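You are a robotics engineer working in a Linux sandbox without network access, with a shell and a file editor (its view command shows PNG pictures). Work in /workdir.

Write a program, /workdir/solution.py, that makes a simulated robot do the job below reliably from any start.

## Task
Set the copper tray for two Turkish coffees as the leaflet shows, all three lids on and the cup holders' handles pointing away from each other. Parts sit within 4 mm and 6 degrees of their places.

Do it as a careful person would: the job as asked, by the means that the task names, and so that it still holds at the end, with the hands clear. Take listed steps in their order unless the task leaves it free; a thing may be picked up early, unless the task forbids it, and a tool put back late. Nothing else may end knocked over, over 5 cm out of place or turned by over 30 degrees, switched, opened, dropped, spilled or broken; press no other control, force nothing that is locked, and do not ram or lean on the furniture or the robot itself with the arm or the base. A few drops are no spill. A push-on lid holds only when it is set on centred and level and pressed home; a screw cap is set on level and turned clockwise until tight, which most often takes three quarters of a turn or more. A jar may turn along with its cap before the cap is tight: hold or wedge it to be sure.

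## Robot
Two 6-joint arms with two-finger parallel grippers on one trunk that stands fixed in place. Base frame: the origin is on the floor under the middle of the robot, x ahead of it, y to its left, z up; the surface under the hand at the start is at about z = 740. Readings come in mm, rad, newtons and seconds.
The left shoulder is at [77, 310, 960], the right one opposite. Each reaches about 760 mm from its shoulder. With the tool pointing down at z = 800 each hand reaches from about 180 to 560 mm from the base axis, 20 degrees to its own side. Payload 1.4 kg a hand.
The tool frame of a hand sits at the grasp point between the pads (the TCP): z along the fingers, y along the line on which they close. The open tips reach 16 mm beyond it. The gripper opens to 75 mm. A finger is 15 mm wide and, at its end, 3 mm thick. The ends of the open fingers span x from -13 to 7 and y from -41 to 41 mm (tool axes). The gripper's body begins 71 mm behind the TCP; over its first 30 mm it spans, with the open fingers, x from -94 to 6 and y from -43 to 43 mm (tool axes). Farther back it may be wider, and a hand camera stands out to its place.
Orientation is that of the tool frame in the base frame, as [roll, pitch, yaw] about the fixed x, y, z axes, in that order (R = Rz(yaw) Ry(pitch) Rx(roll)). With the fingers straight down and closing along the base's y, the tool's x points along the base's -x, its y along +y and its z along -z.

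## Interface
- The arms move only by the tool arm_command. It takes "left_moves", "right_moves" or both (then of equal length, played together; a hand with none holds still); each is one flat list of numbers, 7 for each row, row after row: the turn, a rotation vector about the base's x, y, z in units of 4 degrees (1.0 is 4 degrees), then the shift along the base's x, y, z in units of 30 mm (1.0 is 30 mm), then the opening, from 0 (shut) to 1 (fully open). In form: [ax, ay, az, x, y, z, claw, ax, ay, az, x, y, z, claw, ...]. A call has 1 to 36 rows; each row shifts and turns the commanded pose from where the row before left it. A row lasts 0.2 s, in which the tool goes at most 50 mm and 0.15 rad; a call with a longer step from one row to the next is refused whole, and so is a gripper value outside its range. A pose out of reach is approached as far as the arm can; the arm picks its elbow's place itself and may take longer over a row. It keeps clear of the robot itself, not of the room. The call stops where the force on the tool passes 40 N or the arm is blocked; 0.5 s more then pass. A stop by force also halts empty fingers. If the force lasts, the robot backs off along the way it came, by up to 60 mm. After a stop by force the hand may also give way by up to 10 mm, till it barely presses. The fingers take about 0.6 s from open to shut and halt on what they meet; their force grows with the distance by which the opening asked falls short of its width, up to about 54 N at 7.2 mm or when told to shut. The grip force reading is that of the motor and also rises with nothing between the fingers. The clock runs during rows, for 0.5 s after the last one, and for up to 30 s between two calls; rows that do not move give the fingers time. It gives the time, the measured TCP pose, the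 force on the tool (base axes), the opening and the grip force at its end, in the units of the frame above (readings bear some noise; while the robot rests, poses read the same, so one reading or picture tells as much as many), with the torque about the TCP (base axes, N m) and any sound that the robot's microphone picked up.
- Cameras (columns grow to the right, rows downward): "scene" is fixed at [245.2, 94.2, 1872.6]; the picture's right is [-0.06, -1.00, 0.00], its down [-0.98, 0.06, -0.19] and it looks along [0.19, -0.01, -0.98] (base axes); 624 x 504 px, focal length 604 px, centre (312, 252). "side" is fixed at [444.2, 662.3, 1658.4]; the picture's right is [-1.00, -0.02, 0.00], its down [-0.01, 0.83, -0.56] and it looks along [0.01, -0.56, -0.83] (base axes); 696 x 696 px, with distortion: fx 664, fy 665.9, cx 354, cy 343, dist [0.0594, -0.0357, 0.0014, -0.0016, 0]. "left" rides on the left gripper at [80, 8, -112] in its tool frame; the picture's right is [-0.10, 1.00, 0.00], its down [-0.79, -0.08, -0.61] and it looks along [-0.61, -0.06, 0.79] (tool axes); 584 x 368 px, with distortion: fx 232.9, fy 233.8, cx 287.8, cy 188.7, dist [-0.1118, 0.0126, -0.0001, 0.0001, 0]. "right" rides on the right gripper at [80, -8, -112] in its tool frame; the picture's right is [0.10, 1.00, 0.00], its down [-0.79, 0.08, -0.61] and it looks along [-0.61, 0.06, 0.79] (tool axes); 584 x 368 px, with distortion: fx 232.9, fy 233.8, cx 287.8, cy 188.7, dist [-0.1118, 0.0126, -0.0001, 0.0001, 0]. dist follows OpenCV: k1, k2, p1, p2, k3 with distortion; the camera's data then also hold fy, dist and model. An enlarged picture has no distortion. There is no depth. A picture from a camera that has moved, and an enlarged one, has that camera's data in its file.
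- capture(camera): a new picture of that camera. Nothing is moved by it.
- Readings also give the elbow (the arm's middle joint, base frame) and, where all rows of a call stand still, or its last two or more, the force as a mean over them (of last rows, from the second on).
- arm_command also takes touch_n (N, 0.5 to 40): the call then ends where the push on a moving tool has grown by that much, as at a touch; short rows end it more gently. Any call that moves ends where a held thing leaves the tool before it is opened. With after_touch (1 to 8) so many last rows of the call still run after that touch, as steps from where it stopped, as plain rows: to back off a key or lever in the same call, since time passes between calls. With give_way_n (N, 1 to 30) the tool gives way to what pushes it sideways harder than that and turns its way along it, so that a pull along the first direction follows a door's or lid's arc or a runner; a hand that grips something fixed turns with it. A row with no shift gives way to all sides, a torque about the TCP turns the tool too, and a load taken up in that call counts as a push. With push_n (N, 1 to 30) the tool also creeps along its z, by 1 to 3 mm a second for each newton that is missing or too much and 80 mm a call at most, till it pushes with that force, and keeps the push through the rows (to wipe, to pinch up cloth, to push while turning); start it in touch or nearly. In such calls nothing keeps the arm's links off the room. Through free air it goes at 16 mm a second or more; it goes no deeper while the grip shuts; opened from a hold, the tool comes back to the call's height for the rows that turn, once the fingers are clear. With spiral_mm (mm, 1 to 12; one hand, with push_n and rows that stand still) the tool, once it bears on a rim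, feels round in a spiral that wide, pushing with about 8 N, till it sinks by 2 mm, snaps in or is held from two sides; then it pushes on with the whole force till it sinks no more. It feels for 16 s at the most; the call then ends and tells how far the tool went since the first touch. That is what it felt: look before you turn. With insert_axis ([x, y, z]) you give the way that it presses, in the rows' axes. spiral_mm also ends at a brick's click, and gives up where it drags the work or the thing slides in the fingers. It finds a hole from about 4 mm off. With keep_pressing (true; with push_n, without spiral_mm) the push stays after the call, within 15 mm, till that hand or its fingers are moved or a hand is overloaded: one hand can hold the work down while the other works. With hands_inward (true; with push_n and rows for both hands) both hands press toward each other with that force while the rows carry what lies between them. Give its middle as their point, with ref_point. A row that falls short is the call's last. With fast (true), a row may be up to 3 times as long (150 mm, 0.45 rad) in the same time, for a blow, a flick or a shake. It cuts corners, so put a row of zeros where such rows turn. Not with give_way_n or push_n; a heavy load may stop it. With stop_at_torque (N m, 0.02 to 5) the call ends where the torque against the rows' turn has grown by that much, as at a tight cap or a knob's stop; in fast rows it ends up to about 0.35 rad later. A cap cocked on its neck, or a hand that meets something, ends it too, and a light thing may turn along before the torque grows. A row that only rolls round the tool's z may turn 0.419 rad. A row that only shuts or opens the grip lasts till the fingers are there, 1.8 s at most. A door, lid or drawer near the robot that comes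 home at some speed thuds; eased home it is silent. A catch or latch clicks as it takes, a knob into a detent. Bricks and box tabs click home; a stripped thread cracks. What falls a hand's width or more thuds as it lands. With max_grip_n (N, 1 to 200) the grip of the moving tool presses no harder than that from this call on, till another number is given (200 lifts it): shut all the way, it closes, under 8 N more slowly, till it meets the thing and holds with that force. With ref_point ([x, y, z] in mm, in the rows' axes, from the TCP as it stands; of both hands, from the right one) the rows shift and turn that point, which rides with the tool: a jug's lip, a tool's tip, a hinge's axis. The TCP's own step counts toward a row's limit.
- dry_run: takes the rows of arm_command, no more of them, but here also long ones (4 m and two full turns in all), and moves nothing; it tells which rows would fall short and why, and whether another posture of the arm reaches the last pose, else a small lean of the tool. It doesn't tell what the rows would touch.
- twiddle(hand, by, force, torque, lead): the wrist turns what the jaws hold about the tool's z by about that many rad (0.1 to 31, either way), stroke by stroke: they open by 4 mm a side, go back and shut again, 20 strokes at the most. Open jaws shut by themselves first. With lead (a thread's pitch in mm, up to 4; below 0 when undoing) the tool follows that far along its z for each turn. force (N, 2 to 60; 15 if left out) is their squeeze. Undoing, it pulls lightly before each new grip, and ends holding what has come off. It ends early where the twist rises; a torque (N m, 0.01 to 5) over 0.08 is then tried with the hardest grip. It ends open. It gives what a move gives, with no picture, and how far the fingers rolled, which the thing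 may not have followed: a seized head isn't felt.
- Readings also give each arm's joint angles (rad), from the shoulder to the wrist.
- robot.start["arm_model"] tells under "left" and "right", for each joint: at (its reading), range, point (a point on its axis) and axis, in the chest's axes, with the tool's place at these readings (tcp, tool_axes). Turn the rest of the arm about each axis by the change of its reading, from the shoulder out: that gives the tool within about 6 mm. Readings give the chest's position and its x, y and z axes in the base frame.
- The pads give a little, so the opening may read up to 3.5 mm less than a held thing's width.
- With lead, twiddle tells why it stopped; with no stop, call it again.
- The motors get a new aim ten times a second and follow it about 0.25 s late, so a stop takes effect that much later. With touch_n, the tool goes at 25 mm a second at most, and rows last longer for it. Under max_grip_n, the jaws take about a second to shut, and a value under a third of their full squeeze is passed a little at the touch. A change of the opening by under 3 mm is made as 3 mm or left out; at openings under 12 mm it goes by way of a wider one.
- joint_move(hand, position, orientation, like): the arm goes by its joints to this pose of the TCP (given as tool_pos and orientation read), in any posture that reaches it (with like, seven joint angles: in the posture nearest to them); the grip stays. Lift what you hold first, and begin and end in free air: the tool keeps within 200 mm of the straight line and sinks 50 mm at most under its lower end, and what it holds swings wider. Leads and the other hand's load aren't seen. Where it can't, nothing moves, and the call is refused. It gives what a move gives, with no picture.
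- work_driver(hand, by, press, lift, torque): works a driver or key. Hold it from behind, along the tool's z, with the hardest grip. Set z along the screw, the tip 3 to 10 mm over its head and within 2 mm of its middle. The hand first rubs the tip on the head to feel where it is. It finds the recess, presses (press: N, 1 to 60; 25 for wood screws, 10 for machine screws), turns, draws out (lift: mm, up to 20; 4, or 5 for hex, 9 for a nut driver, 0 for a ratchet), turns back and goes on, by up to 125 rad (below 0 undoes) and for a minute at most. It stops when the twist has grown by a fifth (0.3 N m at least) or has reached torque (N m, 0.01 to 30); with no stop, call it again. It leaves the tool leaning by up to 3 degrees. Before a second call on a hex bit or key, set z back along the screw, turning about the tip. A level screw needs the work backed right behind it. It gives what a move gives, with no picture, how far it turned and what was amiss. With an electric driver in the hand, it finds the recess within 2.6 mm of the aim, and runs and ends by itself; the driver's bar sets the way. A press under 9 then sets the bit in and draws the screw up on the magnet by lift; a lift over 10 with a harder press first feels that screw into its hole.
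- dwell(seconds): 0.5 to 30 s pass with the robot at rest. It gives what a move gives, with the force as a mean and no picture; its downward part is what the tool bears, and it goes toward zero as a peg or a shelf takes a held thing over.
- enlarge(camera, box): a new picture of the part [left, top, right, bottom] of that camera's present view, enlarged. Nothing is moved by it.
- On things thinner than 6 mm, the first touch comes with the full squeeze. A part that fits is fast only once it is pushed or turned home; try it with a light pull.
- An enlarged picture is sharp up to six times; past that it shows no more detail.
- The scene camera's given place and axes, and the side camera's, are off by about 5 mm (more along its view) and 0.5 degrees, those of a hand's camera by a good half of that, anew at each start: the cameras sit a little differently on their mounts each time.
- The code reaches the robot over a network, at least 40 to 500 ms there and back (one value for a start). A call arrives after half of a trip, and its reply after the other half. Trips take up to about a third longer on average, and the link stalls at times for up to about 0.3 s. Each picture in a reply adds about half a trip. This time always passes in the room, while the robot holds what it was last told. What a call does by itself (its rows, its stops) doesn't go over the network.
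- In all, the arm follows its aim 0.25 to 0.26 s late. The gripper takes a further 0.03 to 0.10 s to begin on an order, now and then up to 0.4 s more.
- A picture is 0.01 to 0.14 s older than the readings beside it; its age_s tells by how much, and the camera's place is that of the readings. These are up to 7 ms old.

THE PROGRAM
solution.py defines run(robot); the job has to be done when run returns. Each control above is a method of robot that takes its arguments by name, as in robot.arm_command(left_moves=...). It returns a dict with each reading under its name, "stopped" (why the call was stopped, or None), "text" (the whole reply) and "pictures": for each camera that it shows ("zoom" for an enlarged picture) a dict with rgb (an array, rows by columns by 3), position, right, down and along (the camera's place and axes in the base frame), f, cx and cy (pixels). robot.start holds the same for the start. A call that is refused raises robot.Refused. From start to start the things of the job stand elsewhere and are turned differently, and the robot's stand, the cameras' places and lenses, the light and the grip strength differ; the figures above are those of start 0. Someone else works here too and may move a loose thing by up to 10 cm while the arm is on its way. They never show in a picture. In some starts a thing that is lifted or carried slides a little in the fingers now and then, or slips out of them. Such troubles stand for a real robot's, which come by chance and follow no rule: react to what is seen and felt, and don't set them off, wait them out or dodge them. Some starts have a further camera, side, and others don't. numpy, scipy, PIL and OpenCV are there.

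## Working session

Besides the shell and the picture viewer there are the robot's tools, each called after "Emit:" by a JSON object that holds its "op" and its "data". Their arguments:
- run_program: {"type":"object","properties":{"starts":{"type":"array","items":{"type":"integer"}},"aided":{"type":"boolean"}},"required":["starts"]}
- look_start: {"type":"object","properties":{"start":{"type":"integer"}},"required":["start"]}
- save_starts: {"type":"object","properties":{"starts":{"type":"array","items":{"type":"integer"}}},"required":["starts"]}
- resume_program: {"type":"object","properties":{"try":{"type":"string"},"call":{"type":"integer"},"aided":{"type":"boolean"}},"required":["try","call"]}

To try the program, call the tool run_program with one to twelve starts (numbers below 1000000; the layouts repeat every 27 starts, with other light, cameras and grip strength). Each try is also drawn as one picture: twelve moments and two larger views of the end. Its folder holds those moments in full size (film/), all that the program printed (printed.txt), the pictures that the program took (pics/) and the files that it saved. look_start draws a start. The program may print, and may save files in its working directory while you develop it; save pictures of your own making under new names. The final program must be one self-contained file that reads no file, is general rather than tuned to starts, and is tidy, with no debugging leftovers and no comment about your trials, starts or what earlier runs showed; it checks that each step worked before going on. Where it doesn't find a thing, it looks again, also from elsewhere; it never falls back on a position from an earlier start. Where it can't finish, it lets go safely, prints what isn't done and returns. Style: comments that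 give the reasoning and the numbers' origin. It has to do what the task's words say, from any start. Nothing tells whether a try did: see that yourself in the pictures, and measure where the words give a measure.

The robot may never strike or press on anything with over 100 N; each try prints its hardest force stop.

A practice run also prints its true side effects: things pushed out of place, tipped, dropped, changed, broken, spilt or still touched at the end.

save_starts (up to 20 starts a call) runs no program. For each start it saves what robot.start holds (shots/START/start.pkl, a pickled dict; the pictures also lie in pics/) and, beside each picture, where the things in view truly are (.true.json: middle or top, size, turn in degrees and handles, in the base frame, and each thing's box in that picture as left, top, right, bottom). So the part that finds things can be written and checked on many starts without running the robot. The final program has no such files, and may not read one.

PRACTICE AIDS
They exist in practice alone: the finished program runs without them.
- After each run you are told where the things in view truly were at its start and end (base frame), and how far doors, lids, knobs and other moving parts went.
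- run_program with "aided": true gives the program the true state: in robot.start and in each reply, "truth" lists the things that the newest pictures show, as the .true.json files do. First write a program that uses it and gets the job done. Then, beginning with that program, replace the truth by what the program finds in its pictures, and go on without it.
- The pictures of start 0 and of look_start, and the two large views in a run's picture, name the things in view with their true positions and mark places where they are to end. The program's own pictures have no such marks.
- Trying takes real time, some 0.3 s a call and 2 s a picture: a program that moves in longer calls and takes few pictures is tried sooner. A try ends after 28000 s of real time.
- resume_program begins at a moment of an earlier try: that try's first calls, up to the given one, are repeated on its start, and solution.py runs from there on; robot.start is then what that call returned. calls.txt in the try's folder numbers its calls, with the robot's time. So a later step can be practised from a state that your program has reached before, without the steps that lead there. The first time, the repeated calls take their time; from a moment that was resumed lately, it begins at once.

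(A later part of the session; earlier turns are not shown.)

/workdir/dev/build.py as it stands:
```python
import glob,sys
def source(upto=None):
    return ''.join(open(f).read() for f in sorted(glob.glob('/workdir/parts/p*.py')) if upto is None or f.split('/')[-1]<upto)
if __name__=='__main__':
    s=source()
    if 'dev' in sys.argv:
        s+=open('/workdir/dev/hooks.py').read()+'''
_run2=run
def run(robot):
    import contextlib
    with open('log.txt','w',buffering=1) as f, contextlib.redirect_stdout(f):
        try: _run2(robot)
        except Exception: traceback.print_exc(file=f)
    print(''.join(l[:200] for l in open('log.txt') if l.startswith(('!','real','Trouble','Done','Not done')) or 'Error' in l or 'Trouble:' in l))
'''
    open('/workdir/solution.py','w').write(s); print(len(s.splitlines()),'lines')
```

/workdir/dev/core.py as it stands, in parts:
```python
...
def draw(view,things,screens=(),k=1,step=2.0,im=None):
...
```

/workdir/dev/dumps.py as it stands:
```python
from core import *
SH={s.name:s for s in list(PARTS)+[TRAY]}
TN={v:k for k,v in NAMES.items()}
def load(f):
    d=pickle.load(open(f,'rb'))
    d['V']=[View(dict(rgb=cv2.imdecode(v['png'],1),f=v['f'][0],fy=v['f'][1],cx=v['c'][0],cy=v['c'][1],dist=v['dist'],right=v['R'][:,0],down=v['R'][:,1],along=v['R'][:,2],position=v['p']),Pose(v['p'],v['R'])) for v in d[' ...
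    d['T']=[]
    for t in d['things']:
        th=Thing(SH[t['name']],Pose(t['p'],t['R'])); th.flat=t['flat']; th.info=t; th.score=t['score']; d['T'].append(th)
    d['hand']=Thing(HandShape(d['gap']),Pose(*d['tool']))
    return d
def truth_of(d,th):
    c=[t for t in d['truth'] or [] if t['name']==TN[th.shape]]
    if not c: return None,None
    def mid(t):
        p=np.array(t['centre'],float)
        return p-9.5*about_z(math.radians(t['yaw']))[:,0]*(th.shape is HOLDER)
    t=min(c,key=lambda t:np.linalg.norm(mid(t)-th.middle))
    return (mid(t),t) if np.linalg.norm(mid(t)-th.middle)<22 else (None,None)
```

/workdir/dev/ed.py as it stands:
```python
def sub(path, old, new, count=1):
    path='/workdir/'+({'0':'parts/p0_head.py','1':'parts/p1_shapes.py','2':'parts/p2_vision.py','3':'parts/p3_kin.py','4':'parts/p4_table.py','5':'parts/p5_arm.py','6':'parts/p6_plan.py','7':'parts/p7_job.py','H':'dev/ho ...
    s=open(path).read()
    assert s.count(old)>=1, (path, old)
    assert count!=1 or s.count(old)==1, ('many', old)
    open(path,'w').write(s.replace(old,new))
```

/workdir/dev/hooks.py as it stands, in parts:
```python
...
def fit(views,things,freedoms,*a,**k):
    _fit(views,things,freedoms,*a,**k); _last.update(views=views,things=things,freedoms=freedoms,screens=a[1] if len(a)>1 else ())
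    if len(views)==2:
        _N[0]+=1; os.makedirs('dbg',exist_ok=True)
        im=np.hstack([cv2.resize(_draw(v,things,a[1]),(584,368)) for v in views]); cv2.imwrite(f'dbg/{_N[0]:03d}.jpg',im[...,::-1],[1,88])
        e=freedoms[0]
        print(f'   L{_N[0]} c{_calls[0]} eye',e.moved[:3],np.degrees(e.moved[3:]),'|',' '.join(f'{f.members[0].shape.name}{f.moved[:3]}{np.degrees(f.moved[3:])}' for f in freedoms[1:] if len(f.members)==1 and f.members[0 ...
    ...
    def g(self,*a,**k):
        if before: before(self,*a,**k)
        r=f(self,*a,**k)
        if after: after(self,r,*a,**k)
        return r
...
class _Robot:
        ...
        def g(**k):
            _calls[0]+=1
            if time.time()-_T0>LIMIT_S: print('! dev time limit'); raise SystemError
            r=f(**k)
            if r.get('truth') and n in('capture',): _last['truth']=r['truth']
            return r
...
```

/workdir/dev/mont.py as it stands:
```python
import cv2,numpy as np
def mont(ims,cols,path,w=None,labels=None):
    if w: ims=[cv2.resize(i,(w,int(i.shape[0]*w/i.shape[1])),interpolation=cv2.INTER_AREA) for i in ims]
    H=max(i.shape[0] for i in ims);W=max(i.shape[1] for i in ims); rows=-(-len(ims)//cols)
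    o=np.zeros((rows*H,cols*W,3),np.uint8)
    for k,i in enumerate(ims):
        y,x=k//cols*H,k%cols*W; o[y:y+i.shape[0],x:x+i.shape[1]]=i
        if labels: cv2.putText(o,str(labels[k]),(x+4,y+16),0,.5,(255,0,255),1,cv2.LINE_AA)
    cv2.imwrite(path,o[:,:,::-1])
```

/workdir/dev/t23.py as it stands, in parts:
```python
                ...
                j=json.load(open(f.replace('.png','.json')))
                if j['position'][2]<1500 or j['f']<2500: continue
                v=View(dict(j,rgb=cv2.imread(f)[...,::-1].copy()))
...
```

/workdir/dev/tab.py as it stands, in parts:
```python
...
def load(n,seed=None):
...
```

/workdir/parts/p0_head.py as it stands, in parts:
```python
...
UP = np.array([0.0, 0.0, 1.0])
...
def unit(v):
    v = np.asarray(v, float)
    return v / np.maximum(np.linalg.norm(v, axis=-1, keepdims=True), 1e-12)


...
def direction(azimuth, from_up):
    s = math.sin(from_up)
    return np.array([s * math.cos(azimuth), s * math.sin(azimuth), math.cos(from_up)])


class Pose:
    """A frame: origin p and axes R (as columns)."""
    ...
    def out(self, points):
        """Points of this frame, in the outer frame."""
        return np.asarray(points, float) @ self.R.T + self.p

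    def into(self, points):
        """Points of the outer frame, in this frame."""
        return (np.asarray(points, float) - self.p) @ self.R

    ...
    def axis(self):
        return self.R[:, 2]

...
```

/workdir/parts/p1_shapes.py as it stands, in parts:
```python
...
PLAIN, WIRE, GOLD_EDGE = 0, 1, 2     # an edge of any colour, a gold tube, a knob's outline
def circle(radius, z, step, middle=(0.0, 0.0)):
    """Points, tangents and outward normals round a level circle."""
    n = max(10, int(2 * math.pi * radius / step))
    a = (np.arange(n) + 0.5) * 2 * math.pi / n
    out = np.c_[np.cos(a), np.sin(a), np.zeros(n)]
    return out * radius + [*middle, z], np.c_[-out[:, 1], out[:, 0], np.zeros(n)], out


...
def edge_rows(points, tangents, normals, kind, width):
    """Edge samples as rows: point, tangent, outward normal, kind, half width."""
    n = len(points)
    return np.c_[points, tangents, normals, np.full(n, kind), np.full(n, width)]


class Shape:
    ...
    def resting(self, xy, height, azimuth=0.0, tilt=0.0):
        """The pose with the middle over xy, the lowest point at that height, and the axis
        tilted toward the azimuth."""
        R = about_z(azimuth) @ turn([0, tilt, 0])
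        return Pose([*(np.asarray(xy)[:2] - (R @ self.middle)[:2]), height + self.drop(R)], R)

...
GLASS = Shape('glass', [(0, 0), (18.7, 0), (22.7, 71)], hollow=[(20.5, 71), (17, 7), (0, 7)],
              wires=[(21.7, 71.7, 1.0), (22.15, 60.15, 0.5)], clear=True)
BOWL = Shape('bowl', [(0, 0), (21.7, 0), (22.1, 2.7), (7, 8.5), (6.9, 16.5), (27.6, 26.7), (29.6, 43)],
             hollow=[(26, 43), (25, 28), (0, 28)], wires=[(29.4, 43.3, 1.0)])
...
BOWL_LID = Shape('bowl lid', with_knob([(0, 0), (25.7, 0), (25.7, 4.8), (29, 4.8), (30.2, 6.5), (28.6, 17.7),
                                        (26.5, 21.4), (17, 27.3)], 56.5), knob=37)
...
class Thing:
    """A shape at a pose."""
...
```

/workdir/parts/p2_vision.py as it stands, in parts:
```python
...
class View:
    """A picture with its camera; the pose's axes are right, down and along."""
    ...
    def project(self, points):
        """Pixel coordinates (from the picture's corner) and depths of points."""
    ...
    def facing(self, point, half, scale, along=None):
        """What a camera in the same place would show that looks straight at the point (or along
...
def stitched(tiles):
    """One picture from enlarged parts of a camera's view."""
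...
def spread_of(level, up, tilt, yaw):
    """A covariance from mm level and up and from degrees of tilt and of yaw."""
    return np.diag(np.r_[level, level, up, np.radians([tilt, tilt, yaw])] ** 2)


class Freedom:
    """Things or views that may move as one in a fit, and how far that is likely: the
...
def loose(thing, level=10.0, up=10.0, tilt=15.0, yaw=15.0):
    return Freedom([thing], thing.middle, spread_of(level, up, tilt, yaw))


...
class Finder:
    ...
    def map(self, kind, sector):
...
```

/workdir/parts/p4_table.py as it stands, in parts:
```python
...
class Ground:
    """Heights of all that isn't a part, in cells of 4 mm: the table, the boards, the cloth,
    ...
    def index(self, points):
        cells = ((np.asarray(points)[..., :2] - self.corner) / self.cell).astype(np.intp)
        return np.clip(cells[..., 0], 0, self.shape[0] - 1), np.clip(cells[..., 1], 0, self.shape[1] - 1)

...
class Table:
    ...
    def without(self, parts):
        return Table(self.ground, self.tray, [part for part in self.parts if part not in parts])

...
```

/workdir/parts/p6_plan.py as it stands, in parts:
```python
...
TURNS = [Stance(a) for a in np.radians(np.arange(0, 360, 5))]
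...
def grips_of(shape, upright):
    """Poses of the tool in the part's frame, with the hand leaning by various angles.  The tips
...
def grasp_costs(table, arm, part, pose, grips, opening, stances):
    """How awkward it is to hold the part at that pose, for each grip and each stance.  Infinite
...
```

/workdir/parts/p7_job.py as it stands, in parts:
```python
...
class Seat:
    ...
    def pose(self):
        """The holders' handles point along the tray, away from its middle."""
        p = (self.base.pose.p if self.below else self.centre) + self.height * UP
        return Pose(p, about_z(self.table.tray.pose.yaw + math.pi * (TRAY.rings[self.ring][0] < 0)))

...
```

Emit:
{"op": "run_program", "data": {"starts": [9,20,1,26,25,10], "aided": true}}

```text
start 9: the program ran to its end; ended at 587 s after 384 calls; force stops 0; side effects: none; picture: runs/032_start9/film.png
truly, at the start (base frame, mm): copper coffee tray middle [501.0, 87.0, 747.0], turned 4.0 degrees; metal saucer middle [409.0, 300.0, 756.0], turned -150.0 degrees; cup holder middle [339.0, 451.0, 761.0], turned 175.0 degrees; porcelain cup middle [566.0, 266.0, 770.0], turned 142.0 degrees; small cup lid middle [551.0, 377.0, 770.0], turned 82.0 degrees; small water glass middle [655.0, 385.0, 784.0], turned 150.0 degrees; metal saucer middle [328.0, -169.0, 748.0], turned 29.0 degrees; cup holder middle [396.0, -300.0, 769.0], turned -40.0 degrees; porcelain cup middle [550.0, -170.0, 770.0], turned -90.0 degrees; small cup lid middle [611.0, -287.0, 770.0], turned 85.0 degrees; small water glass middle [748.0, -314.0, 761.0], turned -90.0 degrees; footed sweet bowl middle [643.0, 305.0, 770.0], turned -90.0 degrees; large sweet lid middle [654.0, -91.0, 772.0], turned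 -6.0 degrees; cup board middle [545.0, 355.0, 744.0], turned -90.0 degrees; sweets board middle [545.0, -225.0, 744.0], turned -90.0 degrees
truly, at the end (base frame, mm): copper coffee tray middle [501.0, 87.0, 747.0], turned 4.0 degrees; metal saucer middle [409.0, 300.0, 756.0], turned -150.0 degrees; cup holder middle [339.0, 451.0, 761.0], turned 175.0 degrees; porcelain cup middle [566.0, 266.0, 770.0], turned 142.0 degrees; small cup lid middle [551.0, 377.0, 770.0], turned 82.0 degrees; small water glass middle [416.0, 140.0, 780.0], turned -3.0 degrees; metal saucer middle [328.0, -169.0, 748.0], turned 29.0 degrees; cup holder middle [396.0, -300.0, 769.0], turned -40.0 degrees; porcelain cup middle [550.0, -170.0, 770.0], turned -90.0 degrees; small cup lid middle [611.0, -287.0, 770.0], turned 85.0 degrees; small water glass middle [748.0, -314.0, 761.0], turned -90.0 degrees; footed sweet bowl middle [498.0, 123.0, 766.0], turned -86.0 degrees; large sweet lid middle [499.0, 123.0, 810.0], turned -40.0 degrees
Trouble: the glass or a thing near it is not where it was
Trouble: the glass or a thing near it is not where it was
Trouble: the glass or a thing near it is not where it was
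Trouble: the glass or a thing near it is not where it was
Trouble: the glass or a thing near it is not where it was
Trouble: the glass or a thing near it is not where it was
Trouble: the glass or a thing near it is not where it was
Not done: glass, saucer, saucer, holder, holder, cup, cup, cup lid, cup lid
real time 865.6668930053711

start 20: the program ran to its end; ended at 517 s after 366 calls; force stops 0; side effects: none; picture: runs/032_start20/film.png
truly, at the start (base frame, mm): copper coffee tray middle [526.0, 67.0, 747.0], turned -89.0 degrees; metal saucer middle [457.0, 310.0, 756.0], turned -90.0 degrees; cup holder middle [415.0, 533.0, 761.0], turned -172.0 degrees; porcelain cup middle [550.0, 300.0, 770.0], turned -90.0 degrees; small cup lid middle [570.0, 441.0, 770.0], turned -180.0 degrees; small water glass middle [669.0, 394.0, 784.0], turned -104.0 degrees; metal saucer middle [397.0, -154.0, 755.0], turned -4.0 degrees; cup holder middle [378.0, -303.0, 763.0], turned 125.0 degrees; porcelain cup middle [544.0, -200.0, 770.0], turned 91.0 degrees; small cup lid middle [587.0, -349.0, 767.0], turned 169.0 degrees; small water glass middle [733.0, -375.0, 760.0], turned -137.0 degrees; footed sweet bowl middle [643.0, 305.0, 770.0], turned -90.0 degrees; large sweet lid middle [626.0, -181.0, 776.0], turned 61.0 degrees; cup board middle [545.0, 355.0, 744.0], turned -90.0 degrees; sweets board middle [545.0, -225.0, 744.0], turned -90.0 degrees
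truly, at the end (base frame, mm): copper coffee tray middle [526.0, 67.0, 747.0], turned -89.0 degrees; metal saucer middle [457.0, 310.0, 756.0], turned -90.0 degrees; cup holder middle [415.0, 533.0, 761.0], turned -172.0 degrees; porcelain cup middle [550.0, 300.0, 770.0], turned -90.0 degrees; small cup lid middle [570.0, 441.0, 770.0], turned -180.0 degrees; small water glass middle [584.0, 151.0, 780.0], turned 169.0 degrees; metal saucer middle [397.0, -154.0, 755.0], turned -4.0 degrees; cup holder middle [378.0, -303.0, 763.0], turned 125.0 degrees; porcelain cup middle [544.0, -200.0, 770.0], turned 91.0 degrees; small cup lid middle [587.0, -349.0, 767.0], turned 169.0 degrees; small water glass middle [733.0, -375.0, 760.0], turned -137.0 degrees; footed sweet bowl middle [562.0, 70.0, 766.0], turned -151.0 degrees; large sweet lid middle [561.0, 69.0, 810.0], turned 111.0 degrees
Trouble: the glass or a thing near it is not where it was
Trouble: the glass or a thing near it is not where it was
Trouble: the glass or a thing near it is not where it was
Trouble: the glass or a thing near it is not where it was
Trouble: the glass or a thing near it is not where it was
Trouble: the glass or a thing near it is not where it was
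Trouble: the glass or a thing near it is not where it was
Not done: glass, saucer, saucer, holder, holder, cup, cup, cup lid, cup lid
real time 776.4061269760132

start 1: the program ran to its end; ended at 219 s after 261 calls; force stops 0; side effects: none; picture: runs/032_start1/film.png
truly, at the start (base frame, mm): copper coffee tray middle [496.0, 87.0, 747.0], turned 12.0 degrees; metal saucer middle [448.0, 319.0, 756.0], turned -88.0 degrees; cup holder middle [404.0, 504.0, 759.0], turned 175.0 degrees; porcelain cup middle [557.0, 325.0, 770.0], turned -177.0 degrees; small cup lid middle [535.0, 393.0, 770.0], turned -171.0 degrees; small water glass middle [660.0, 403.0, 784.0], turned 14.0 degrees; metal saucer middle [404.0, -139.0, 756.0], turned 46.0 degrees; cup holder middle [402.0, -286.0, 769.0], turned 152.0 degrees; porcelain cup middle [550.0, -170.0, 770.0], turned -90.0 degrees; small cup lid middle [553.0, -270.0, 770.0], turned -173.0 degrees; small water glass middle [664.0, -320.0, 784.0], turned -163.0 degrees; footed sweet bowl middle [634.0, 320.0, 770.0], turned -88.0 degrees; large sweet lid middle [625.0, -94.0, 772.0], turned -74.0 degrees; cup board middle [535.0, 367.0, 744.0], turned -88.0 degrees; sweets board middle [545.0, -225.0, 744.0], turned -90.0 degrees
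truly, at the end (base frame, mm): copper coffee tray middle [496.0, 87.0, 747.0], turned 12.0 degrees; metal saucer middle [448.0, 319.0, 756.0], turned -88.0 degrees; cup holder middle [404.0, 504.0, 759.0], turned 175.0 degrees; porcelain cup middle [557.0, 325.0, 770.0], turned -177.0 degrees; small cup lid middle [535.0, 393.0, 770.0], turned -171.0 degrees; small water glass middle [660.0, 403.0, 784.0], turned 14.0 degrees; metal saucer middle [404.0, -139.0, 756.0], turned 46.0 degrees; cup holder middle [402.0, -286.0, 769.0], turned 152.0 degrees; porcelain cup middle [550.0, -170.0, 770.0], turned -90.0 degrees; small cup lid middle [553.0, -270.0, 770.0], turned -173.0 degrees; small water glass middle [664.0, -320.0, 784.0], turned -163.0 degrees; footed sweet bowl middle [489.0, 122.0, 766.0], turned -75.0 degrees; large sweet lid middle [667.0, -46.0, 768.0], turned 9.0 degrees
Trouble: the right arm was stopped: stopped in row 5 (right hand): the held thing left the tool; the commanded pose is now the measured one
Trouble: the bowl lid or a thing near it is not where it was
Trouble: no grasp takes the bowl lid to its place
Trouble: no grasp takes the bowl lid to its place
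Trouble: no grasp takes the bowl lid to its place
Trouble: no grasp takes the bowl lid to its place
Trouble: no grasp takes the bowl lid to its place
Not done: bowl lid, glass, glass, saucer, saucer, holder, holder, cup, cup, cup lid, cup lid
real time 393.01171469688416

start 26: the program ran to its end; ended at 745 s after 573 calls; force stops 0; side effects: none; picture: runs/032_start26/film.png
truly, at the start (base frame, mm): copper coffee tray middle [513.0, -40.0, 747.0], turned 12.0 degrees; metal saucer middle [432.0, 219.0, 756.0], turned -90.0 degrees; cup holder middle [452.0, 455.0, 761.0], turned -150.0 degrees; porcelain cup middle [524.0, 209.0, 770.0], turned -90.0 degrees; small cup lid middle [543.0, 340.0, 770.0], turned 147.0 degrees; small water glass middle [644.0, 352.0, 784.0], turned -176.0 degrees; metal saucer middle [410.0, -254.0, 756.0], turned 10.0 degrees; cup holder middle [429.0, -429.0, 769.0], turned 71.0 degrees; porcelain cup middle [532.0, -267.0, 770.0], turned -86.0 degrees; small cup lid middle [533.0, -339.0, 770.0], turned 179.0 degrees; small water glass middle [643.0, -483.0, 760.0], turned -167.0 degrees; footed sweet bowl middle [621.0, 232.0, 770.0], turned -11.0 degrees; large sweet lid middle [625.0, -265.0, 776.0], turned -86.0 degrees; sweets board middle [531.0, -322.0, 744.0], turned -86.0 degrees; cup board middle [520.0, 264.0, 744.0], turned -90.0 degrees; teal t-shirt middle [666.0, 511.0, 771.0], its own corners (two of the hem, then the upper outer ends) [[700.0, 483.0, 742.0], [642.0, 494.0, 741.0], [580.0, 479.0, 741.0], [714.0, 548.0, 741.0]], the middle of its top edge [609.0, 526.0, 762.0], 20% lying open
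truly, at the end (base frame, mm): copper coffee tray middle [513.0, -40.0, 747.0], turned 12.0 degrees; metal saucer middle [436.0, -94.0, 752.0], turned -165.0 degrees; cup holder middle [426.0, -96.0, 769.0], turned -169.0 degrees; porcelain cup middle [436.0, -95.0, 784.0], turned -53.0 degrees; small cup lid middle [437.0, -96.0, 823.0], turned 179.0 degrees; small water glass middle [422.0, 1.0, 780.0], turned 55.0 degrees; metal saucer middle [608.0, -59.0, 752.0], turned 78.0 degrees; cup holder middle [618.0, -56.0, 769.0], turned 15.0 degrees; porcelain cup middle [610.0, -58.0, 784.0], turned -5.0 degrees; small cup lid middle [610.0, -57.0, 823.0], turned -91.0 degrees; small water glass middle [583.0, 34.0, 780.0], turned -90.0 degrees; footed sweet bowl middle [506.0, -5.0, 766.0], turned 0.0 degrees; large sweet lid middle [506.0, -4.0, 810.0], turned -75.0 degrees
Done: the tray is set.
real time 1163.943965435028

start 25: the program ran to its end; ended at 769 s after 664 calls; force stops 0; side effects: none; picture: runs/032_start25/film.png
truly, at the start (base frame, mm): copper coffee tray middle [531.0, 55.0, 747.0], turned -2.0 degrees; metal saucer middle [422.0, 291.0, 756.0], turned 168.0 degrees; cup holder middle [400.0, 478.0, 765.0], turned 174.0 degrees; porcelain cup middle [541.0, 395.0, 770.0], turned -151.0 degrees; small cup lid middle [623.0, 452.0, 770.0], turned 101.0 degrees; small water glass middle [669.0, 378.0, 784.0], turned 73.0 degrees; metal saucer middle [447.0, -136.0, 756.0], turned -107.0 degrees; cup holder middle [403.0, -257.0, 769.0], turned 122.0 degrees; porcelain cup middle [550.0, -170.0, 770.0], turned -90.0 degrees; small cup lid middle [563.0, -347.0, 768.0], turned 3.0 degrees; small water glass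 middle [569.0, -240.0, 784.0], turned -32.0 degrees; footed sweet bowl middle [643.0, 305.0, 770.0], turned -90.0 degrees; large sweet lid middle [647.0, -198.0, 776.0], turned 174.0 degrees; sweets board middle [545.0, -225.0, 744.0], turned -90.0 degrees; cup board middle [545.0, 355.0, 744.0], turned -90.0 degrees
truly, at the end (base frame, mm): copper coffee tray middle [531.0, 55.0, 747.0], turned -2.0 degrees; metal saucer middle [619.0, 13.0, 752.0], turned 115.0 degrees; cup holder middle [630.0, 13.0, 769.0], turned 0.0 degrees; porcelain cup middle [443.0, 19.0, 784.0], turned 167.0 degrees; small cup lid middle [622.0, 14.0, 823.0], turned -15.0 degrees; small water glass middle [616.0, 111.0, 780.0], turned 41.0 degrees; metal saucer middle [443.0, 19.0, 752.0], turned -101.0 degrees; cup holder middle [434.0, 19.0, 769.0], turned 179.0 degrees; porcelain cup middle [621.0, 14.0, 784.0], turned -162.0 degrees; small cup lid middle [443.0, 18.0, 823.0], turned -165.0 degrees; small water glass middle [451.0, 115.0, 780.0], turned -83.0 degrees; footed sweet bowl middle [533.0, 92.0, 766.0], turned -92.0 degrees; large sweet lid middle [533.0, 93.0, 810.0], turned 171.0 degrees
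Done: the tray is set.
real time 1234.7329668998718

start 10: the program ran to its end; ended at 682 s after 628 calls; force stops 0; side effects: none; picture: runs/032_start10/film.png
truly, at the start (base frame, mm): copper coffee tray middle [505.0, 65.0, 747.0], turned -90.0 degrees; metal saucer middle [453.0, 301.0, 756.0], turned -87.0 degrees; cup holder middle [444.0, 428.0, 769.0], turned -138.0 degrees; porcelain cup middle [565.0, 279.0, 770.0], turned -87.0 degrees; small cup lid middle [564.0, 454.0, 770.0], turned -77.0 degrees; small water glass middle [639.0, 463.0, 784.0], turned 171.0 degrees; metal saucer middle [423.0, -209.0, 756.0], turned -5.0 degrees; cup holder middle [418.0, -299.0, 769.0], turned -178.0 degrees; porcelain cup middle [549.0, -145.0, 770.0], turned -70.0 degrees; small cup lid middle [529.0, -246.0, 770.0], turned -15.0 degrees; small water glass middle [650.0, -245.0, 784.0], turned -85.0 degrees; footed sweet bowl middle [599.0, 366.0, 770.0], turned 29.0 degrees; large sweet lid middle [639.0, -134.0, 776.0], turned -5.0 degrees; sweets board middle [545.0, -225.0, 744.0], turned -90.0 degrees; cup board middle [538.0, 352.0, 744.0], turned -87.0 degrees
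truly, at the end (base frame, mm): copper coffee tray middle [505.0, 65.0, 747.0], turned -90.0 degrees; metal saucer middle [468.0, 154.0, 752.0], turned -74.0 degrees; cup holder middle [469.0, 164.0, 769.0], turned 89.0 degrees; porcelain cup middle [468.0, 155.0, 784.0], turned 42.0 degrees; small cup lid middle [469.0, 154.0, 823.0], turned 93.0 degrees; small water glass middle [563.0, 148.0, 780.0], turned 90.0 degrees; metal saucer middle [467.0, -24.0, 752.0], turned -23.0 degrees; cup holder middle [467.0, -33.0, 769.0], turned -88.0 degrees; porcelain cup middle [467.0, -24.0, 784.0], turned -54.0 degrees; small cup lid middle [467.0, -25.0, 823.0], turned -6.0 degrees; small water glass middle [564.0, -16.0, 780.0], turned -66.0 degrees; footed sweet bowl middle [540.0, 66.0, 766.0], turned -28.0 degrees; large sweet lid middle [539.0, 66.0, 810.0], turned 19.0 degrees
Trouble: the cup lid or a thing near it is not where it was
Done: the tray is set.
real time 1162.0842909812927
```

```bash
cd /workdir/runs; grep -n -A14 "CHOOSE.*glass \[7" 032_start9/log.txt | cut -c1-260 | head -40; echo; grep -A8 "CHOOSE.*glass \[7" 032_start20/log.txt | cut -c1-260| head -20; echo; grep -v "^      =" 032_start1/log.txt | tail -32 | cut -c1-300
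```

```text
   trim [0.4 1.  0. ] [0. 0. 0.]
   trim [ 0.7 -0.9  0.4] [0. 0. 0.]
   trim [-1.3  0.6 -0.9] [0. 0. 0.]
   trim [-0.3 -0.9  0.2] [0. 0. 0.]
   fingers 0 gap 11.0
   L23 c121 eye [-0.  -0.4 -0.3] [-0.  -0.2  0. ] | bowl lid[-1.1 -0.5 -3.3][-1.6  2.4 -0.4] | tray:0.64/135 cup:0.74/11 bowl lid:0.79/116
Trouble: the right arm was stopped: stopped in row 5 (right hand): the held thing left the tool; the commanded pose is now the measured one
   fingers 0 gap 0.0
   fingers 25.799999999999997 gap 26.0
   sits bowl bowl 0.79/160 aside 0.7 twist 0.0 tilt 0.0
SURVEY c147 t256 tray [500.6  84.4 740. ] 12 saucer[410, -141, 752] 0.94/0.95; saucer[452, 316, 756] 0.76/0.75; holder[417, -292, 766] 0.80/0.77; cup lid[539, 390, 771] 0.78/0.86; cup[555, -171, 771] 0.85/0.94; cup lid[559, -271, 771] 0.74/0.90; cup[561, 322, 771] 0.80/0.81; glass[665, 402, 780] 0.7
CHOOSE c147 t256 bowl lid [623.3 -93.4 776.7] right cost 1.5 lean 34 bowl None
   L24 c150 eye [-0.8 -1.6  0.5] [-0.  -0.   0.1] | bowl lid[ 0.3  4.2 -0.6][ 0.5  7.6 -1.5] | tray:0.62/161 cup:0.75/12 bowl lid:0.13/144
Trouble: the bowl lid or a thing near it is not where it was
   fingers 25.799999999999997 gap 26.0
   sits bowl bowl 0.79/160 aside 0.6 twist 0.0 tilt 0.0
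SURVEY c177 t305 tray [500.6  84.5 740. ] 12 saucer[410, -141, 752] 0.94/0.95; saucer[452, 316, 756] 0.75/0.75; holder[417, -292, 766] 0.80/0.77; cup lid[539, 390, 771] 0.78/0.86; cup[555, -171, 771] 0.85/0.94; cup lid[558, -271, 771] 0.76/0.91; cup[561, 322, 771] 0.80/0.81; glass[665, 402, 780] 0.7
Trouble: no grasp takes the bowl lid to its place
   sits bowl bowl 0.79/160 aside 0.6 twist 0.0 tilt 0.0
SURVEY c198 t328 tray [500.6  84.5 740. ] 12 saucer[410, -141, 752] 0.94/0.95; saucer[452, 316, 756] 0.75/0.75; holder[417, -292, 766] 0.80/0.77; cup lid[539, 390, 771] 0.78/0.86; cup[555, -171, 771] 0.85/0.94; cup lid[558, -271, 771] 0.75/0.90; cup[561, 322, 771] 0.79/0.81; glass[665, 402, 780] 0.7
Trouble: no grasp takes the bowl lid to its place
   sits bowl bowl 0.79/160 aside 0.7 twist 0.0 tilt 0.0
SURVEY c219 t349 tray [500.6  84.4 740. ] 12 saucer[410, -141, 752] 0.94/0.95; saucer[452, 316, 756] 0.76/0.75; holder[417, -292, 766] 0.80/0.77; cup lid[539, 390, 771] 0.78/0.86; cup[555, -171, 771] 0.85/0.94; cup lid[559, -271, 771] 0.73/0.89; cup[561, 322, 771] 0.80/0.81; glass[665, 402, 780] 0.7
Trouble: no grasp takes the bowl lid to its place
   sits bowl bowl 0.79/160 aside 0.6 twist 0.0 tilt 0.0
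SURVEY c240 t370 tray [500.6  84.5 740. ] 12 saucer[410, -141, 752] 0.94/0.95; saucer[452, 316, 756] 0.75/0.75; holder[417, -292, 766] 0.80/0.77; cup lid[539, 390, 771] 0.77/0.86; cup[555, -171, 771] 0.85/0.94; cup lid[559, -271, 771] 0.75/0.90; cup[561, 322, 771] 0.80/0.81; glass[665, 402, 780] 0.7
Trouble: no grasp takes the bowl lid to its place
   sits bowl bowl 0.79/160 aside 0.6 twist 0.0 tilt 0.0
SURVEY c261 t391 tray [500.6  84.5 740. ] 12 saucer[410, -141, 752] 0.94/0.95; saucer[452, 316, 756] 0.75/0.75; holder[417, -292, 766] 0.80/0.77; cup lid[539, 390, 771] 0.78/0.86; cup[555, -171, 771] 0.85/0.94; cup lid[558, -271, 771] 0.75/0.90; cup[561, 322, 771] 0.80/0.81; glass[665, 402, 780] 0.7
Trouble: no grasp takes the bowl lid to its place
Not done: bowl lid, glass, glass, saucer, saucer, holder, holder, cup, cup, cup lid, cup lid
real time 393.01171469688416
```

```bash
cd /workdir/runs; grep -v "^      =" 032_start9/log.txt | grep -B1 -A1 -m3 "^Trouble" | cut -c1-260; grep "CHOOSE" 032_start9/log.txt | tail -8 | cut -c1-200;  grep -v "^      =" 032_start9/log.txt | tail -12 | cut -c1-260; echo; grep -v "^      =" 032_start20/log.txt | tail -9 | cut -c1-260; grep -o "bowl lid\[[^;]*" 032_start1/log.txt | tail -3;  grep SURVEY 032_start1/log.txt | grep -o "bowl lid\[[^;]*"
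```

```text
   L40 c177 eye [ 0.1  0.4 -0.2] [ 0.   0.1 -0.1] | glass[-0.   0.2 -0. ][ 0. -0.  0.] | cup lid:0.78/66 glass:0.38/130
Trouble: the glass or a thing near it is not where it was
   fingers 57.6 gap 57.9
--
   L43 c209 eye [-0.   0.1  0. ] [ 0.   0.  -0.1] | glass[-0.1  0.2 -0. ][ 0.  -0.   0.2] | cup lid:0.79/67 glass:0.39/133
Trouble: the glass or a thing near it is not where it was
   fingers 57.6 gap 57.9
--
   L46 c241 eye [-0.1 -0.  -0.1] [ 0.  -0.  -0.1] | glass[ 0.   0.3 -0. ][ 0.  -0.   0.2] | cup lid:0.79/66 glass:0.38/131
Trouble: the glass or a thing near it is not where it was
   fingers 57.6 gap 57.9
CHOOSE c200 t469 glass [ 742.1 -318.4  760.7] right cost 13.0 lean 45 glass+ (array([264.1, 163.9, 759. ]), array([-0.1,  1. ,  0.1]))
CHOOSE c232 t534 glass [ 742.1 -318.4  760.7] right cost 13.0 lean 45 glass+ (array([264.1, 163.9, 759. ]), array([-0.1,  1. ,  0.1]))
CHOOSE c264 t603 glass [ 742.1 -318.4  760.7] right cost 12.9 lean 45 glass+ (array([264.1, 163.9, 759. ]), array([-0.1,  1. ,  0.1]))
CHOOSE c270 t627 glass [ 742.1 -318.4  760.7] right cost 13.0 lean 45 glass+ (array([264.1, 163.9, 759. ]), array([-0.1,  1. ,  0.1]))
CHOOSE c302 t689 glass [ 742.1 -318.4  760.7] right cost 12.9 lean 45 glass+ (array([264.1, 163.9, 759. ]), array([-0.1,  1. ,  0.1]))
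CHOOSE c334 t752 glass [ 742.1 -318.4  760.7] right cost 12.9 lean 45 glass+ (array([264.1, 163.9, 759. ]), array([-0.1,  1. ,  0.1]))
CHOOSE c366 t813 glass [ 742.1 -318.4  760.7] right cost 12.9 lean 45 glass+ (array([264.1, 163.9, 759. ]), array([-0.1,  1. ,  0.1]))
CHOOSE c372 t834 glass [ 742.1 -318.4  760.7] right cost 13.0 lean 45 glass+ (array([264.1, 163.9, 759. ]), array([-0.1,  1. ,  0.1]))
SURVEY c366 t809 tray [493.2  79.5 740. ] 4 saucer[323, -177, 748] 0.93/0.94; saucer[402, 292, 752] 0.77/0.71 T2; cup lid[606, -293, 771] 0.82/0.85; cup lid[541, 368, 771] 0.76/0.90; cup[544, -176, 771] 0.84/0.90; holder[383, -300, 770] 0.76/0.68 T25; bowl lid
CHOOSE c366 t813 glass [ 742.1 -318.4  760.7] right cost 12.9 lean 45 glass+ (array([264.1, 163.9, 759. ]), array([-0.1,  1. ,  0.1]))
   L58 c369 eye [1.  0.4 0.3] [-0.1 -0.4 -0.2] |  | tray:0.59/209 saucer:0.42/102 cup:0.61/100 bowl lid:0.76/48 glass:0.48/95 bowl:0.74/95
   L59 c372 eye [-0.8 -0.2 -0.7] [0.2 0.1 0.3] |  | tray:0.61/256 bowl lid:0.65/129 glass:0.36/157 bowl:0.71/98
CHOOSE c372 t834 glass [ 742.1 -318.4  760.7] right cost 13.0 lean 45 glass+ (array([264.1, 163.9, 759. ]), array([-0.1,  1. ,  0.1]))
   L60 c375 eye [-0.5  0.4 -0.5] [0.  0.2 0. ] | glass[ 0.3 -1.3 -0. ][ 0.  -0.  -0.6] | cup lid:0.75/69 glass:0.44/160
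   L61 c378 eye [-0.3 -0.4 -0. ] [-0.   0.1 -0. ] | glass[ 0.   0.1 -0. ][ 0. -0.  0.] | cup lid:0.77/74 glass:0.46/161
   L62 c381 eye [-0.1 -0.1  0.3] [ 0.   0.1 -0. ] | glass[-0.1  0.1 -0. ][ 0.  -0.   0.2] | cup lid:0.78/68 glass:0.39/133
Trouble: the glass or a thing near it is not where it was
   fingers 57.6 gap 57.9
Not done: glass, saucer, saucer, holder, holder, cup, cup, cup lid, cup lid
real time 865.6668930053711

   L56 c354 eye [-0.4  1.2 -1.1] [-0.2  0.3  0.4] |  | tray:0.71/255 saucer:0.59/55 bowl lid:0.73/28 glass:0.38/61 bowl:0.74/36
CHOOSE c354 t746 glass [ 722.3 -362.6  760.7] right cost 12.3 lean 45 glass+ (array([300.6, 203.7, 759.2]), array([-0.,  1.,  0.]))
   L57 c357 eye [-1.6 -0.   0.3] [0.  0.4 0. ] | glass[ 0.5 -2.   0. ][-0.  -0.  -0.9] | cup lid:0.72/79 glass:0.52/160
   L58 c360 eye [-0.7  0.  -0.5] [0.  0.2 0. ] | glass[ 0.3 -0.2  0. ][-0.  -0.   0.1] | cup lid:0.72/51 glass:0.47/161
   L59 c363 eye [-0.4 -0.4  0. ] [0.  0.1 0. ] | glass[0.1 0.1 0. ][-0. -0. -0.] | cup lid:0.69/24 glass:0.37/138
Trouble: the glass or a thing near it is not where it was
   fingers 57.6 gap 58.1
Not done: glass, saucer, saucer, holder, holder, cup, cup, cup lid, cup lid
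real time 776.4061269760132
bowl lid[670, -47, 772] 0.85/0.75 MISSING []
bowl lid[670, -47, 772] 0.85/0.75 MISSING []
bowl lid[670, -47, 772] 0.85/0.75 MISSING []
bowl lid[628, -95, 777] 0.86/0.79 T12
bowl lid[623, -93, 777] 0.86/0.80 T11 MISSING []
bowl lid[670, -47, 772] 0.86/0.79 MISSING []
bowl lid[670, -47, 772] 0.85/0.75 MISSING []
bowl lid[670, -47, 772] 0.85/0.75 MISSING []
bowl lid[670, -47, 772] 0.85/0.75 MISSING []
bowl lid[670, -47, 772] 0.85/0.75 MISSING []
```

```bash
cd /workdir/runs; ls 032_start1/pics | tail -30 | tr '\n' ' '; cat ../dev/sh.py
```

```text
273_zoom.json 273_zoom.png 274_zoom.json 274_zoom.png 275_zoom.json 275_zoom.png 276_zoom.json 276_zoom.png 277_zoom.json 277_zoom.png 278_zoom.json 278_zoom.png 279_zoom.json 279_zoom.png 280_zoom.json 280_zoom.png 281_zoom.json 281_zoom.png 282_zoom.json 282_zoom.png 283_zoom.json 283_zoom.png 284_zoom.json 284_zoom.png 285_zoom.json 285_zoom.png 286_zoom.json 286_zoom.png 287_zoom.json 287_zoom.png import sys,glob,cv2,numpy as np
d=sorted(glob.glob(f'/workdir/runs/{sys.argv[1]}*'))[-1]; half='h' in sys.argv
ns=[a for a in sys.argv[2:] if a!='h']
ims=[cv2.imread(f'{d}/dbg/{int(n):03d}.jpg') for n in ns]
for n,i in zip(ns,ims): cv2.putText(i,n,(4,18),0,.6,(255,0,255),2)
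if half:
    ims=[i[:,:584] for i in ims]; ims+=[0*ims[0]]*(len(ims)%2); ims=[np.hstack(ims[k:k+2]) for k in range(0,len(ims),2)]
cv2.imwrite('/workdir/pics/a.png',np.vstack(ims))
```

```bash
cd /workdir/dev; cat > t40.py <<'EOF'
from dumps import *
ims=[]
for f in ['032_start9/dump/060','032_start9/dump/062','032_start20/dump/059']:
    d=load(f'/workdir/runs/{f}.pkl'); g=[t for t in d['T'] if t.info['target']][0]; v=d['V'][0]
    w=v.facing(g.middle,45,4.2)
    ims.append(np.vstack([w.rgb,draw(w,[g],[d['hand']],step=3)]))
    fit(d['V'],[g],[loose(g,.1,.1,.1,.1)],[1.5],[d['hand']]); print(g.score,g.gold)
cv2.imwrite('/workdir/pics/a.png',np.hstack(ims)[...,::-1])
EOF
python t40.py; cat tab.py
```

```text
0.4409892675169462 0.18410672330205458
0.3890622707480831 0.20457058079141544
0.369498067533948 0.12702484233760258
from core import *
SH={s.name:s for s in list(PARTS)+[TRAY]}
class R0:
    def __init__(s,start): s.start=start
def load(n,seed=None):
    d=pickle.load(open(f'/workdir/tables/{n}.pkl','rb'))
    g=Ground.__new__(Ground); g.__dict__.update(d['ground'])
    g.aside=np.array([cv2.distanceTransform(np.uint8(g.heights<z),cv2.DIST_L2,3).clip(0,99) for z in g.levels])*g.cell-g.cell/2
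    T=[]
    for name,(p,R),flat in d['things']:
        t=Thing(SH[name],Pose(p,R)); t.flat=flat; T.append(t)
    job=Job(R0(d['start'])); job.table=Table(g,T[0]); job.table.parts=T[1:]; job.steps=leaflet_steps(job.table)
    if seed is not None:
        rng=np.random.default_rng(seed)
        for a in job.arms: a.state[:6]=rng.normal(0,math.radians(1.5),6); a.state[6:9]=rng.normal(0,[6,6,2])
    return job
if __name__=='__main__':
  for n in sys.argv[1:]:
    job=load(n)
    for t in job.table.parts:
        if t.tilt>30:
            a=job.arms[int(t.middle[1]<0)]; r=(t.middle-shoulder(a.side))[:2]
            print(n,t.shape.name,t.middle,'axis',t.pose.axis,f'r {np.linalg.norm(r):.0f} axis-vs-radial {math.degrees(wrap(math.atan2(t.pose.axis[1],t.pose.axis[0])-math.atan2(r[1],r[0]))):.0f}','handle',t.pose.R[:,0] if t.shape is HOLDER else '', 'ground',job.table.ground.heights[job.table.ground.index(t.middle)],job.table.ground.level_for[job.table.ground.index(t.middle)])
    print(n,'missing',[s.name for s in job.table.missing()])
```

View /workdir/pics/a.png

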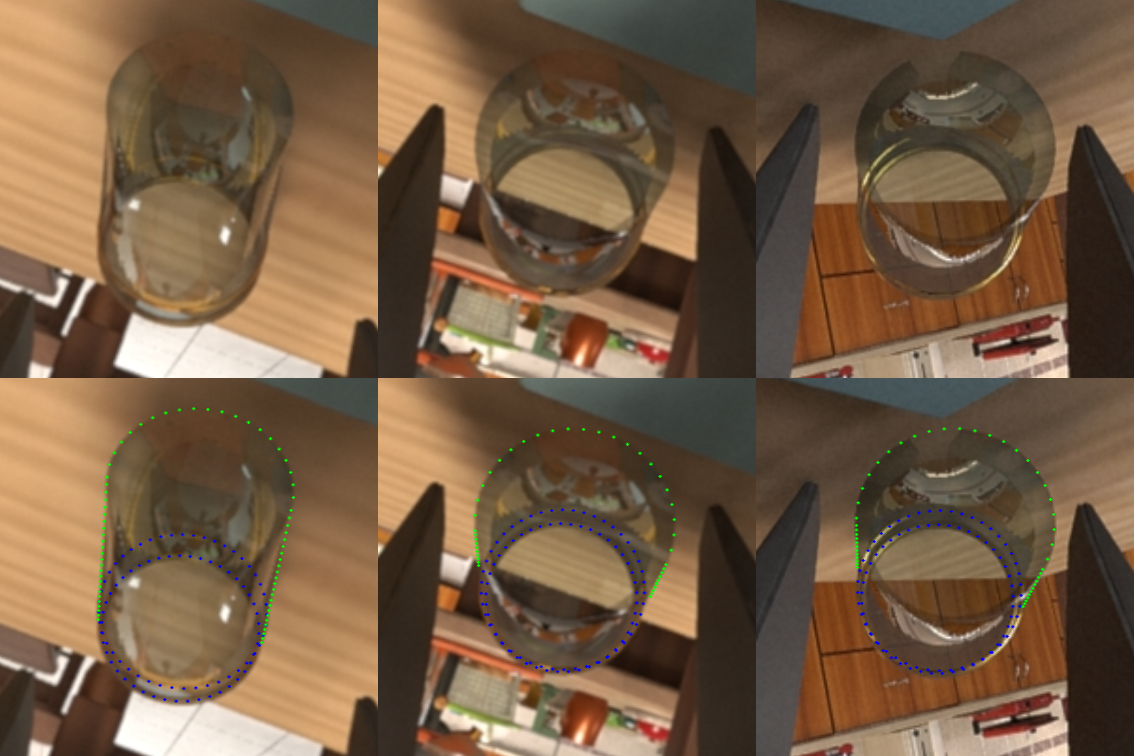

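```bash
cd /workdir/dev; cat > e3.py <<'EOF'
from ed import sub
sub(1,'''        if near.any() and not self.clear:
''','''        if near.any() and not (self.clear and unit(eye)[2] > -0.6):      # a glass's thick foot lets little through
''')
sub(1,'''        rows += [edge_rows(*circle(r, z, step), PLAIN, 0) for r, z in self.creases]
''','''        rows += [edge_rows(*circle(r, z, step), PLAIN, 0) for r, z in self.creases]
        if self.clear and unit(eye)[2] < -0.6:     # from the foot, a glass's rim shows only as its outline
            rows = [edge_rows(*circle(*self.outline[-1], step), PLAIN, 0)]
''')
EOF
python e3.py; cat > t41.py <<'EOF'
from dumps import *
ims=[]
for f in ['032_start9/dump/060','032_start9/dump/061','032_start9/dump/062','032_start20/dump/057','032_start20/dump/059']:
    d=load(f'/workdir/runs/{f}.pkl'); g=[t for t in d['T'] if t.info['target']][0]; V=d['V']
    az=math.atan2(g.pose.axis[1],g.pose.axis[0]); m=g.middle
    def tr(off):
        t=Thing(GLASS,GLASS.resting(m[:2]+off,740,az,GLASS.rests[2]))
        fit(V,[t],[Freedom([t],t.middle,spread_of(4,.01,0.01,6))],np.geomspace(10,1.5,5),[d['hand']]); return t
    print(f,unit(g.pose.into(V[0].pose.p))[2].round(2),[(round(t.score,2),t.seen,(t.middle-m).round(1).tolist()[:2]) for t in map(tr,[[0,0],[3,3],[-3,3],[-4,-4]])])
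    for r in (12,20,35,60):
        print(r,np.sort([tr(r*direction(a,math.pi/2)[:2]).score for a in np.arange(10)*.628]))
EOF
python t41.py; cat > t42.py <<'EOF'
from tab import *
import shutil; shutil.copy('/workdir/runs/032_start1/table.pkl','/workdir/tables/1b.pkl')
job=load('1b'); T=job.table
lid=[p for p in T.parts if p.shape is BOWL_LID][0]; bowl=[p for p in T.parts if p.shape is BOWL][0]
s=job.steps[0][0]; s.part=bowl; bowl.pose=s.pose; lid.pose=Pose([670,-47,744]); goal=job.steps[1][0].pose
G=grips_of(BOWL_LID,True)
for a in job.arms:
    print(a.name,'take',grasp_costs(T,a,lid,lid.pose,G,35,TURNS).min(1)); print('put',grasp_costs(T,a,lid,goal,G,26,TURNS).min(1))
    print('alone',grasp_costs(T.without([p for p in T.parts if p is not lid]),a,lid,lid.pose,G,35,TURNS).min(1))
print([ (x,T.ground.heights[T.ground.index([x,-47])]) for x in range(660,800,15)])
EOF
python t42.py
```

```text
032_start9/dump/060 -0.84 [(0.81, 93, [0.2, 0.0]), (0.81, 93, [0.2, 0.0]), (0.81, 93, [0.1, 0.0]), (0.81, 93, [0.1, 0.0])]
12 [0.29 0.31 0.33 0.39 0.54 0.55 0.8  0.8  0.81 0.81]
20 [0.19 0.27 0.29 0.29 0.29 0.32 0.36 0.54 0.57 0.57]
35 [0.17 0.2  0.23 0.26 0.26 0.27 0.31 0.36 0.49 0.53]
60 [0.04 0.09 0.13 0.14 0.24 0.24 0.24 0.24 0.35 0.47]
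032_start9/dump/061 -0.91 [(0.82, 94, [0.4, 0.1]), (0.79, 94, [1.2, 0.1]), (0.81, 94, [0.2, 0.1]), (0.81, 94, [0.2, 0.1])]
12 [0.25 0.32 0.37 0.46 0.49 0.65 0.72 0.72 0.81 0.81]
20 [0.26 0.28 0.3  0.3  0.35 0.4  0.48 0.58 0.67 0.72]
35 [0.19 0.2  0.24 0.27 0.28 0.31 0.35 0.36 0.43 0.53]
60 [0.12 0.13 0.21 0.28 0.29 0.3  0.35 0.37 0.38 0.53]
032_start9/dump/062 -0.95 [(0.8, 65, [-0.3, -0.1]), (0.62, 63, [8.8, -0.0]), (0.8, 66, [-0.5, -0.1]), (0.8, 64, [-0.6, -0.1])]
12 [0.29 0.4  0.46 0.5  0.51 0.56 0.66 0.69 0.79 0.8 ]
20 [0.32 0.37 0.37 0.4  0.49 0.52 0.56 0.6  0.62 0.64]
35 [0.25 0.29 0.33 0.37 0.38 0.38 0.4  0.41 0.45 0.59]
60 [0.12 0.23 0.26 0.26 0.33 0.34 0.36 0.4  0.45 0.54]
032_start20/dump/057 -0.83 [(0.83, 94, [0.5, -0.5]), (0.83, 94, [0.5, -0.5]), (0.83, 94, [0.4, -0.4]), (0.83, 94, [0.5, -0.5])]
12 [0.34 0.35 0.41 0.55 0.65 0.67 0.67 0.82 0.83 0.83]
20 [0.22 0.25 0.27 0.33 0.34 0.35 0.43 0.59 0.61 0.66]
35 [0.22 0.25 0.27 0.28 0.3  0.35 0.37 0.38 0.52 0.57]
60 [0.07 0.17 0.18 0.23 0.23 0.24 0.35 0.4  0.41 0.56]
032_start20/dump/059 -0.95 [(0.83, 73, [0.5, -0.4]), (0.83, 73, [0.5, -0.4]), (0.83, 73, [0.1, -0.1]), (0.83, 73, [0.4, -0.4])]
12 [0.44 0.48 0.5  0.58 0.67 0.7  0.71 0.73 0.82 0.82]
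20 [0.26 0.28 0.41 0.42 0.44 0.49 0.51 0.55 0.62 0.73]
35 [0.28 0.29 0.31 0.37 0.37 0.39 0.39 0.4  0.5  0.63]
60 [0.22 0.29 0.33 0.33 0.34 0.35 0.36 0.44 0.46 0.58]
left take [ inf  inf  inf  inf  inf  inf  inf  inf  inf  inf  inf  inf  inf  inf  inf  inf 2.67]
put [1.95 1.49 1.1  0.76 0.49 0.27 0.12 0.03 0.03 0.03 0.12 0.27 0.49 0.76 1.1  1.49 1.95]
alone [ inf  inf  inf  inf  inf  inf  inf  inf  inf  inf  inf  inf  inf  inf  inf  inf 2.67]
right take [ inf  inf  inf  inf  inf  inf  inf  inf  inf  inf  inf  inf  inf  inf 1.56 1.49 2.  ]
put [3.02  inf 3.05  inf  inf  inf  inf  inf  inf  inf  inf  inf  inf 0.76 1.1  1.49 1.95]
alone [ inf  inf  inf  inf  inf  inf  inf  inf  inf  inf  inf  inf  inf  inf 1.56 1.49 2.  ]
[(660, np.float64(740.0)), (675, np.float64(746.6352241081021)), (690, np.float64(767.8679412540287)), (705, np.float64(789.1006583999551)), (720, np.float64(810.3333755458817)), (735, np.float64(826.2579134053267)), (750, np.float64(847.4906305512532)), (765, np.float64(868.7233476971797)), (780, np.float64(889.9560648431063)), (795, np.float64(905.8806027025512))]
```

```bash
cd /workdir/dev; cat > t43.py <<'EOF'
from core import *
import json
def surveys(run):
    fs=sorted(glob.glob(f'/workdir/runs/{run}/pics/*_zoom.png'),key=lambda f:int(f.split('/')[-1].split('_')[0])); out=[];cur=[]
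    for f in fs:
        j=json.load(open(f.replace('.png','.json')))
        if j['position'][2]>1500 and 1500<j['f']<2300 and (cur or (j['cx']>900 and j['cy']>700)): cur.append(dict(j,rgb=cv2.imread(f)[...,::-1].copy()))
        else: cur=[]
        if len(cur)==9: out.append(View(stitched(cur))); cur=[]
    return out
if __name__=='__main__':
    S=surveys(sys.argv[1]); print(len(S)); ims=[]
    for v in (S[0],S[-1]):
        g=Ground(v); print([ (x,int(g.heights[g.index([x,-47])])) for x in range(620,800,15)])
        w=v.facing(np.array([720,50,740.]),280,1.0,along=-UP); im=w.rgb.copy()
        for lv in (750,790): 
            P=np.c_[g.x.ravel(),g.y.ravel(),g.heights.ravel()][(np.abs(g.heights.ravel()-lv)<3)&(lv>760)|(np.abs(g.heights.ravel()-743)<2.9)]
            for u in w.project(P)[0]: cv2.circle(im,(int(u[0]),int(u[1])),1,(255,0,255),-1)
        ims.append(im)
    cv2.imwrite('/workdir/pics/a.png',np.hstack(ims)[...,::-1])
EOF
python t43.py 032_start1
```

```text
7
[(620, 740), (635, 740), (650, 740), (665, 740), (680, 757), (695, 773), (710, 794), (725, 815), (740, 836), (755, 852), (770, 874), (785, 895)]
[(620, 746), (635, 762), (650, 783), (665, 805), (680, 826), (695, 842), (710, 863), (725, 884), (740, 905), (755, 921), (770, 943), (785, 964)]
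```

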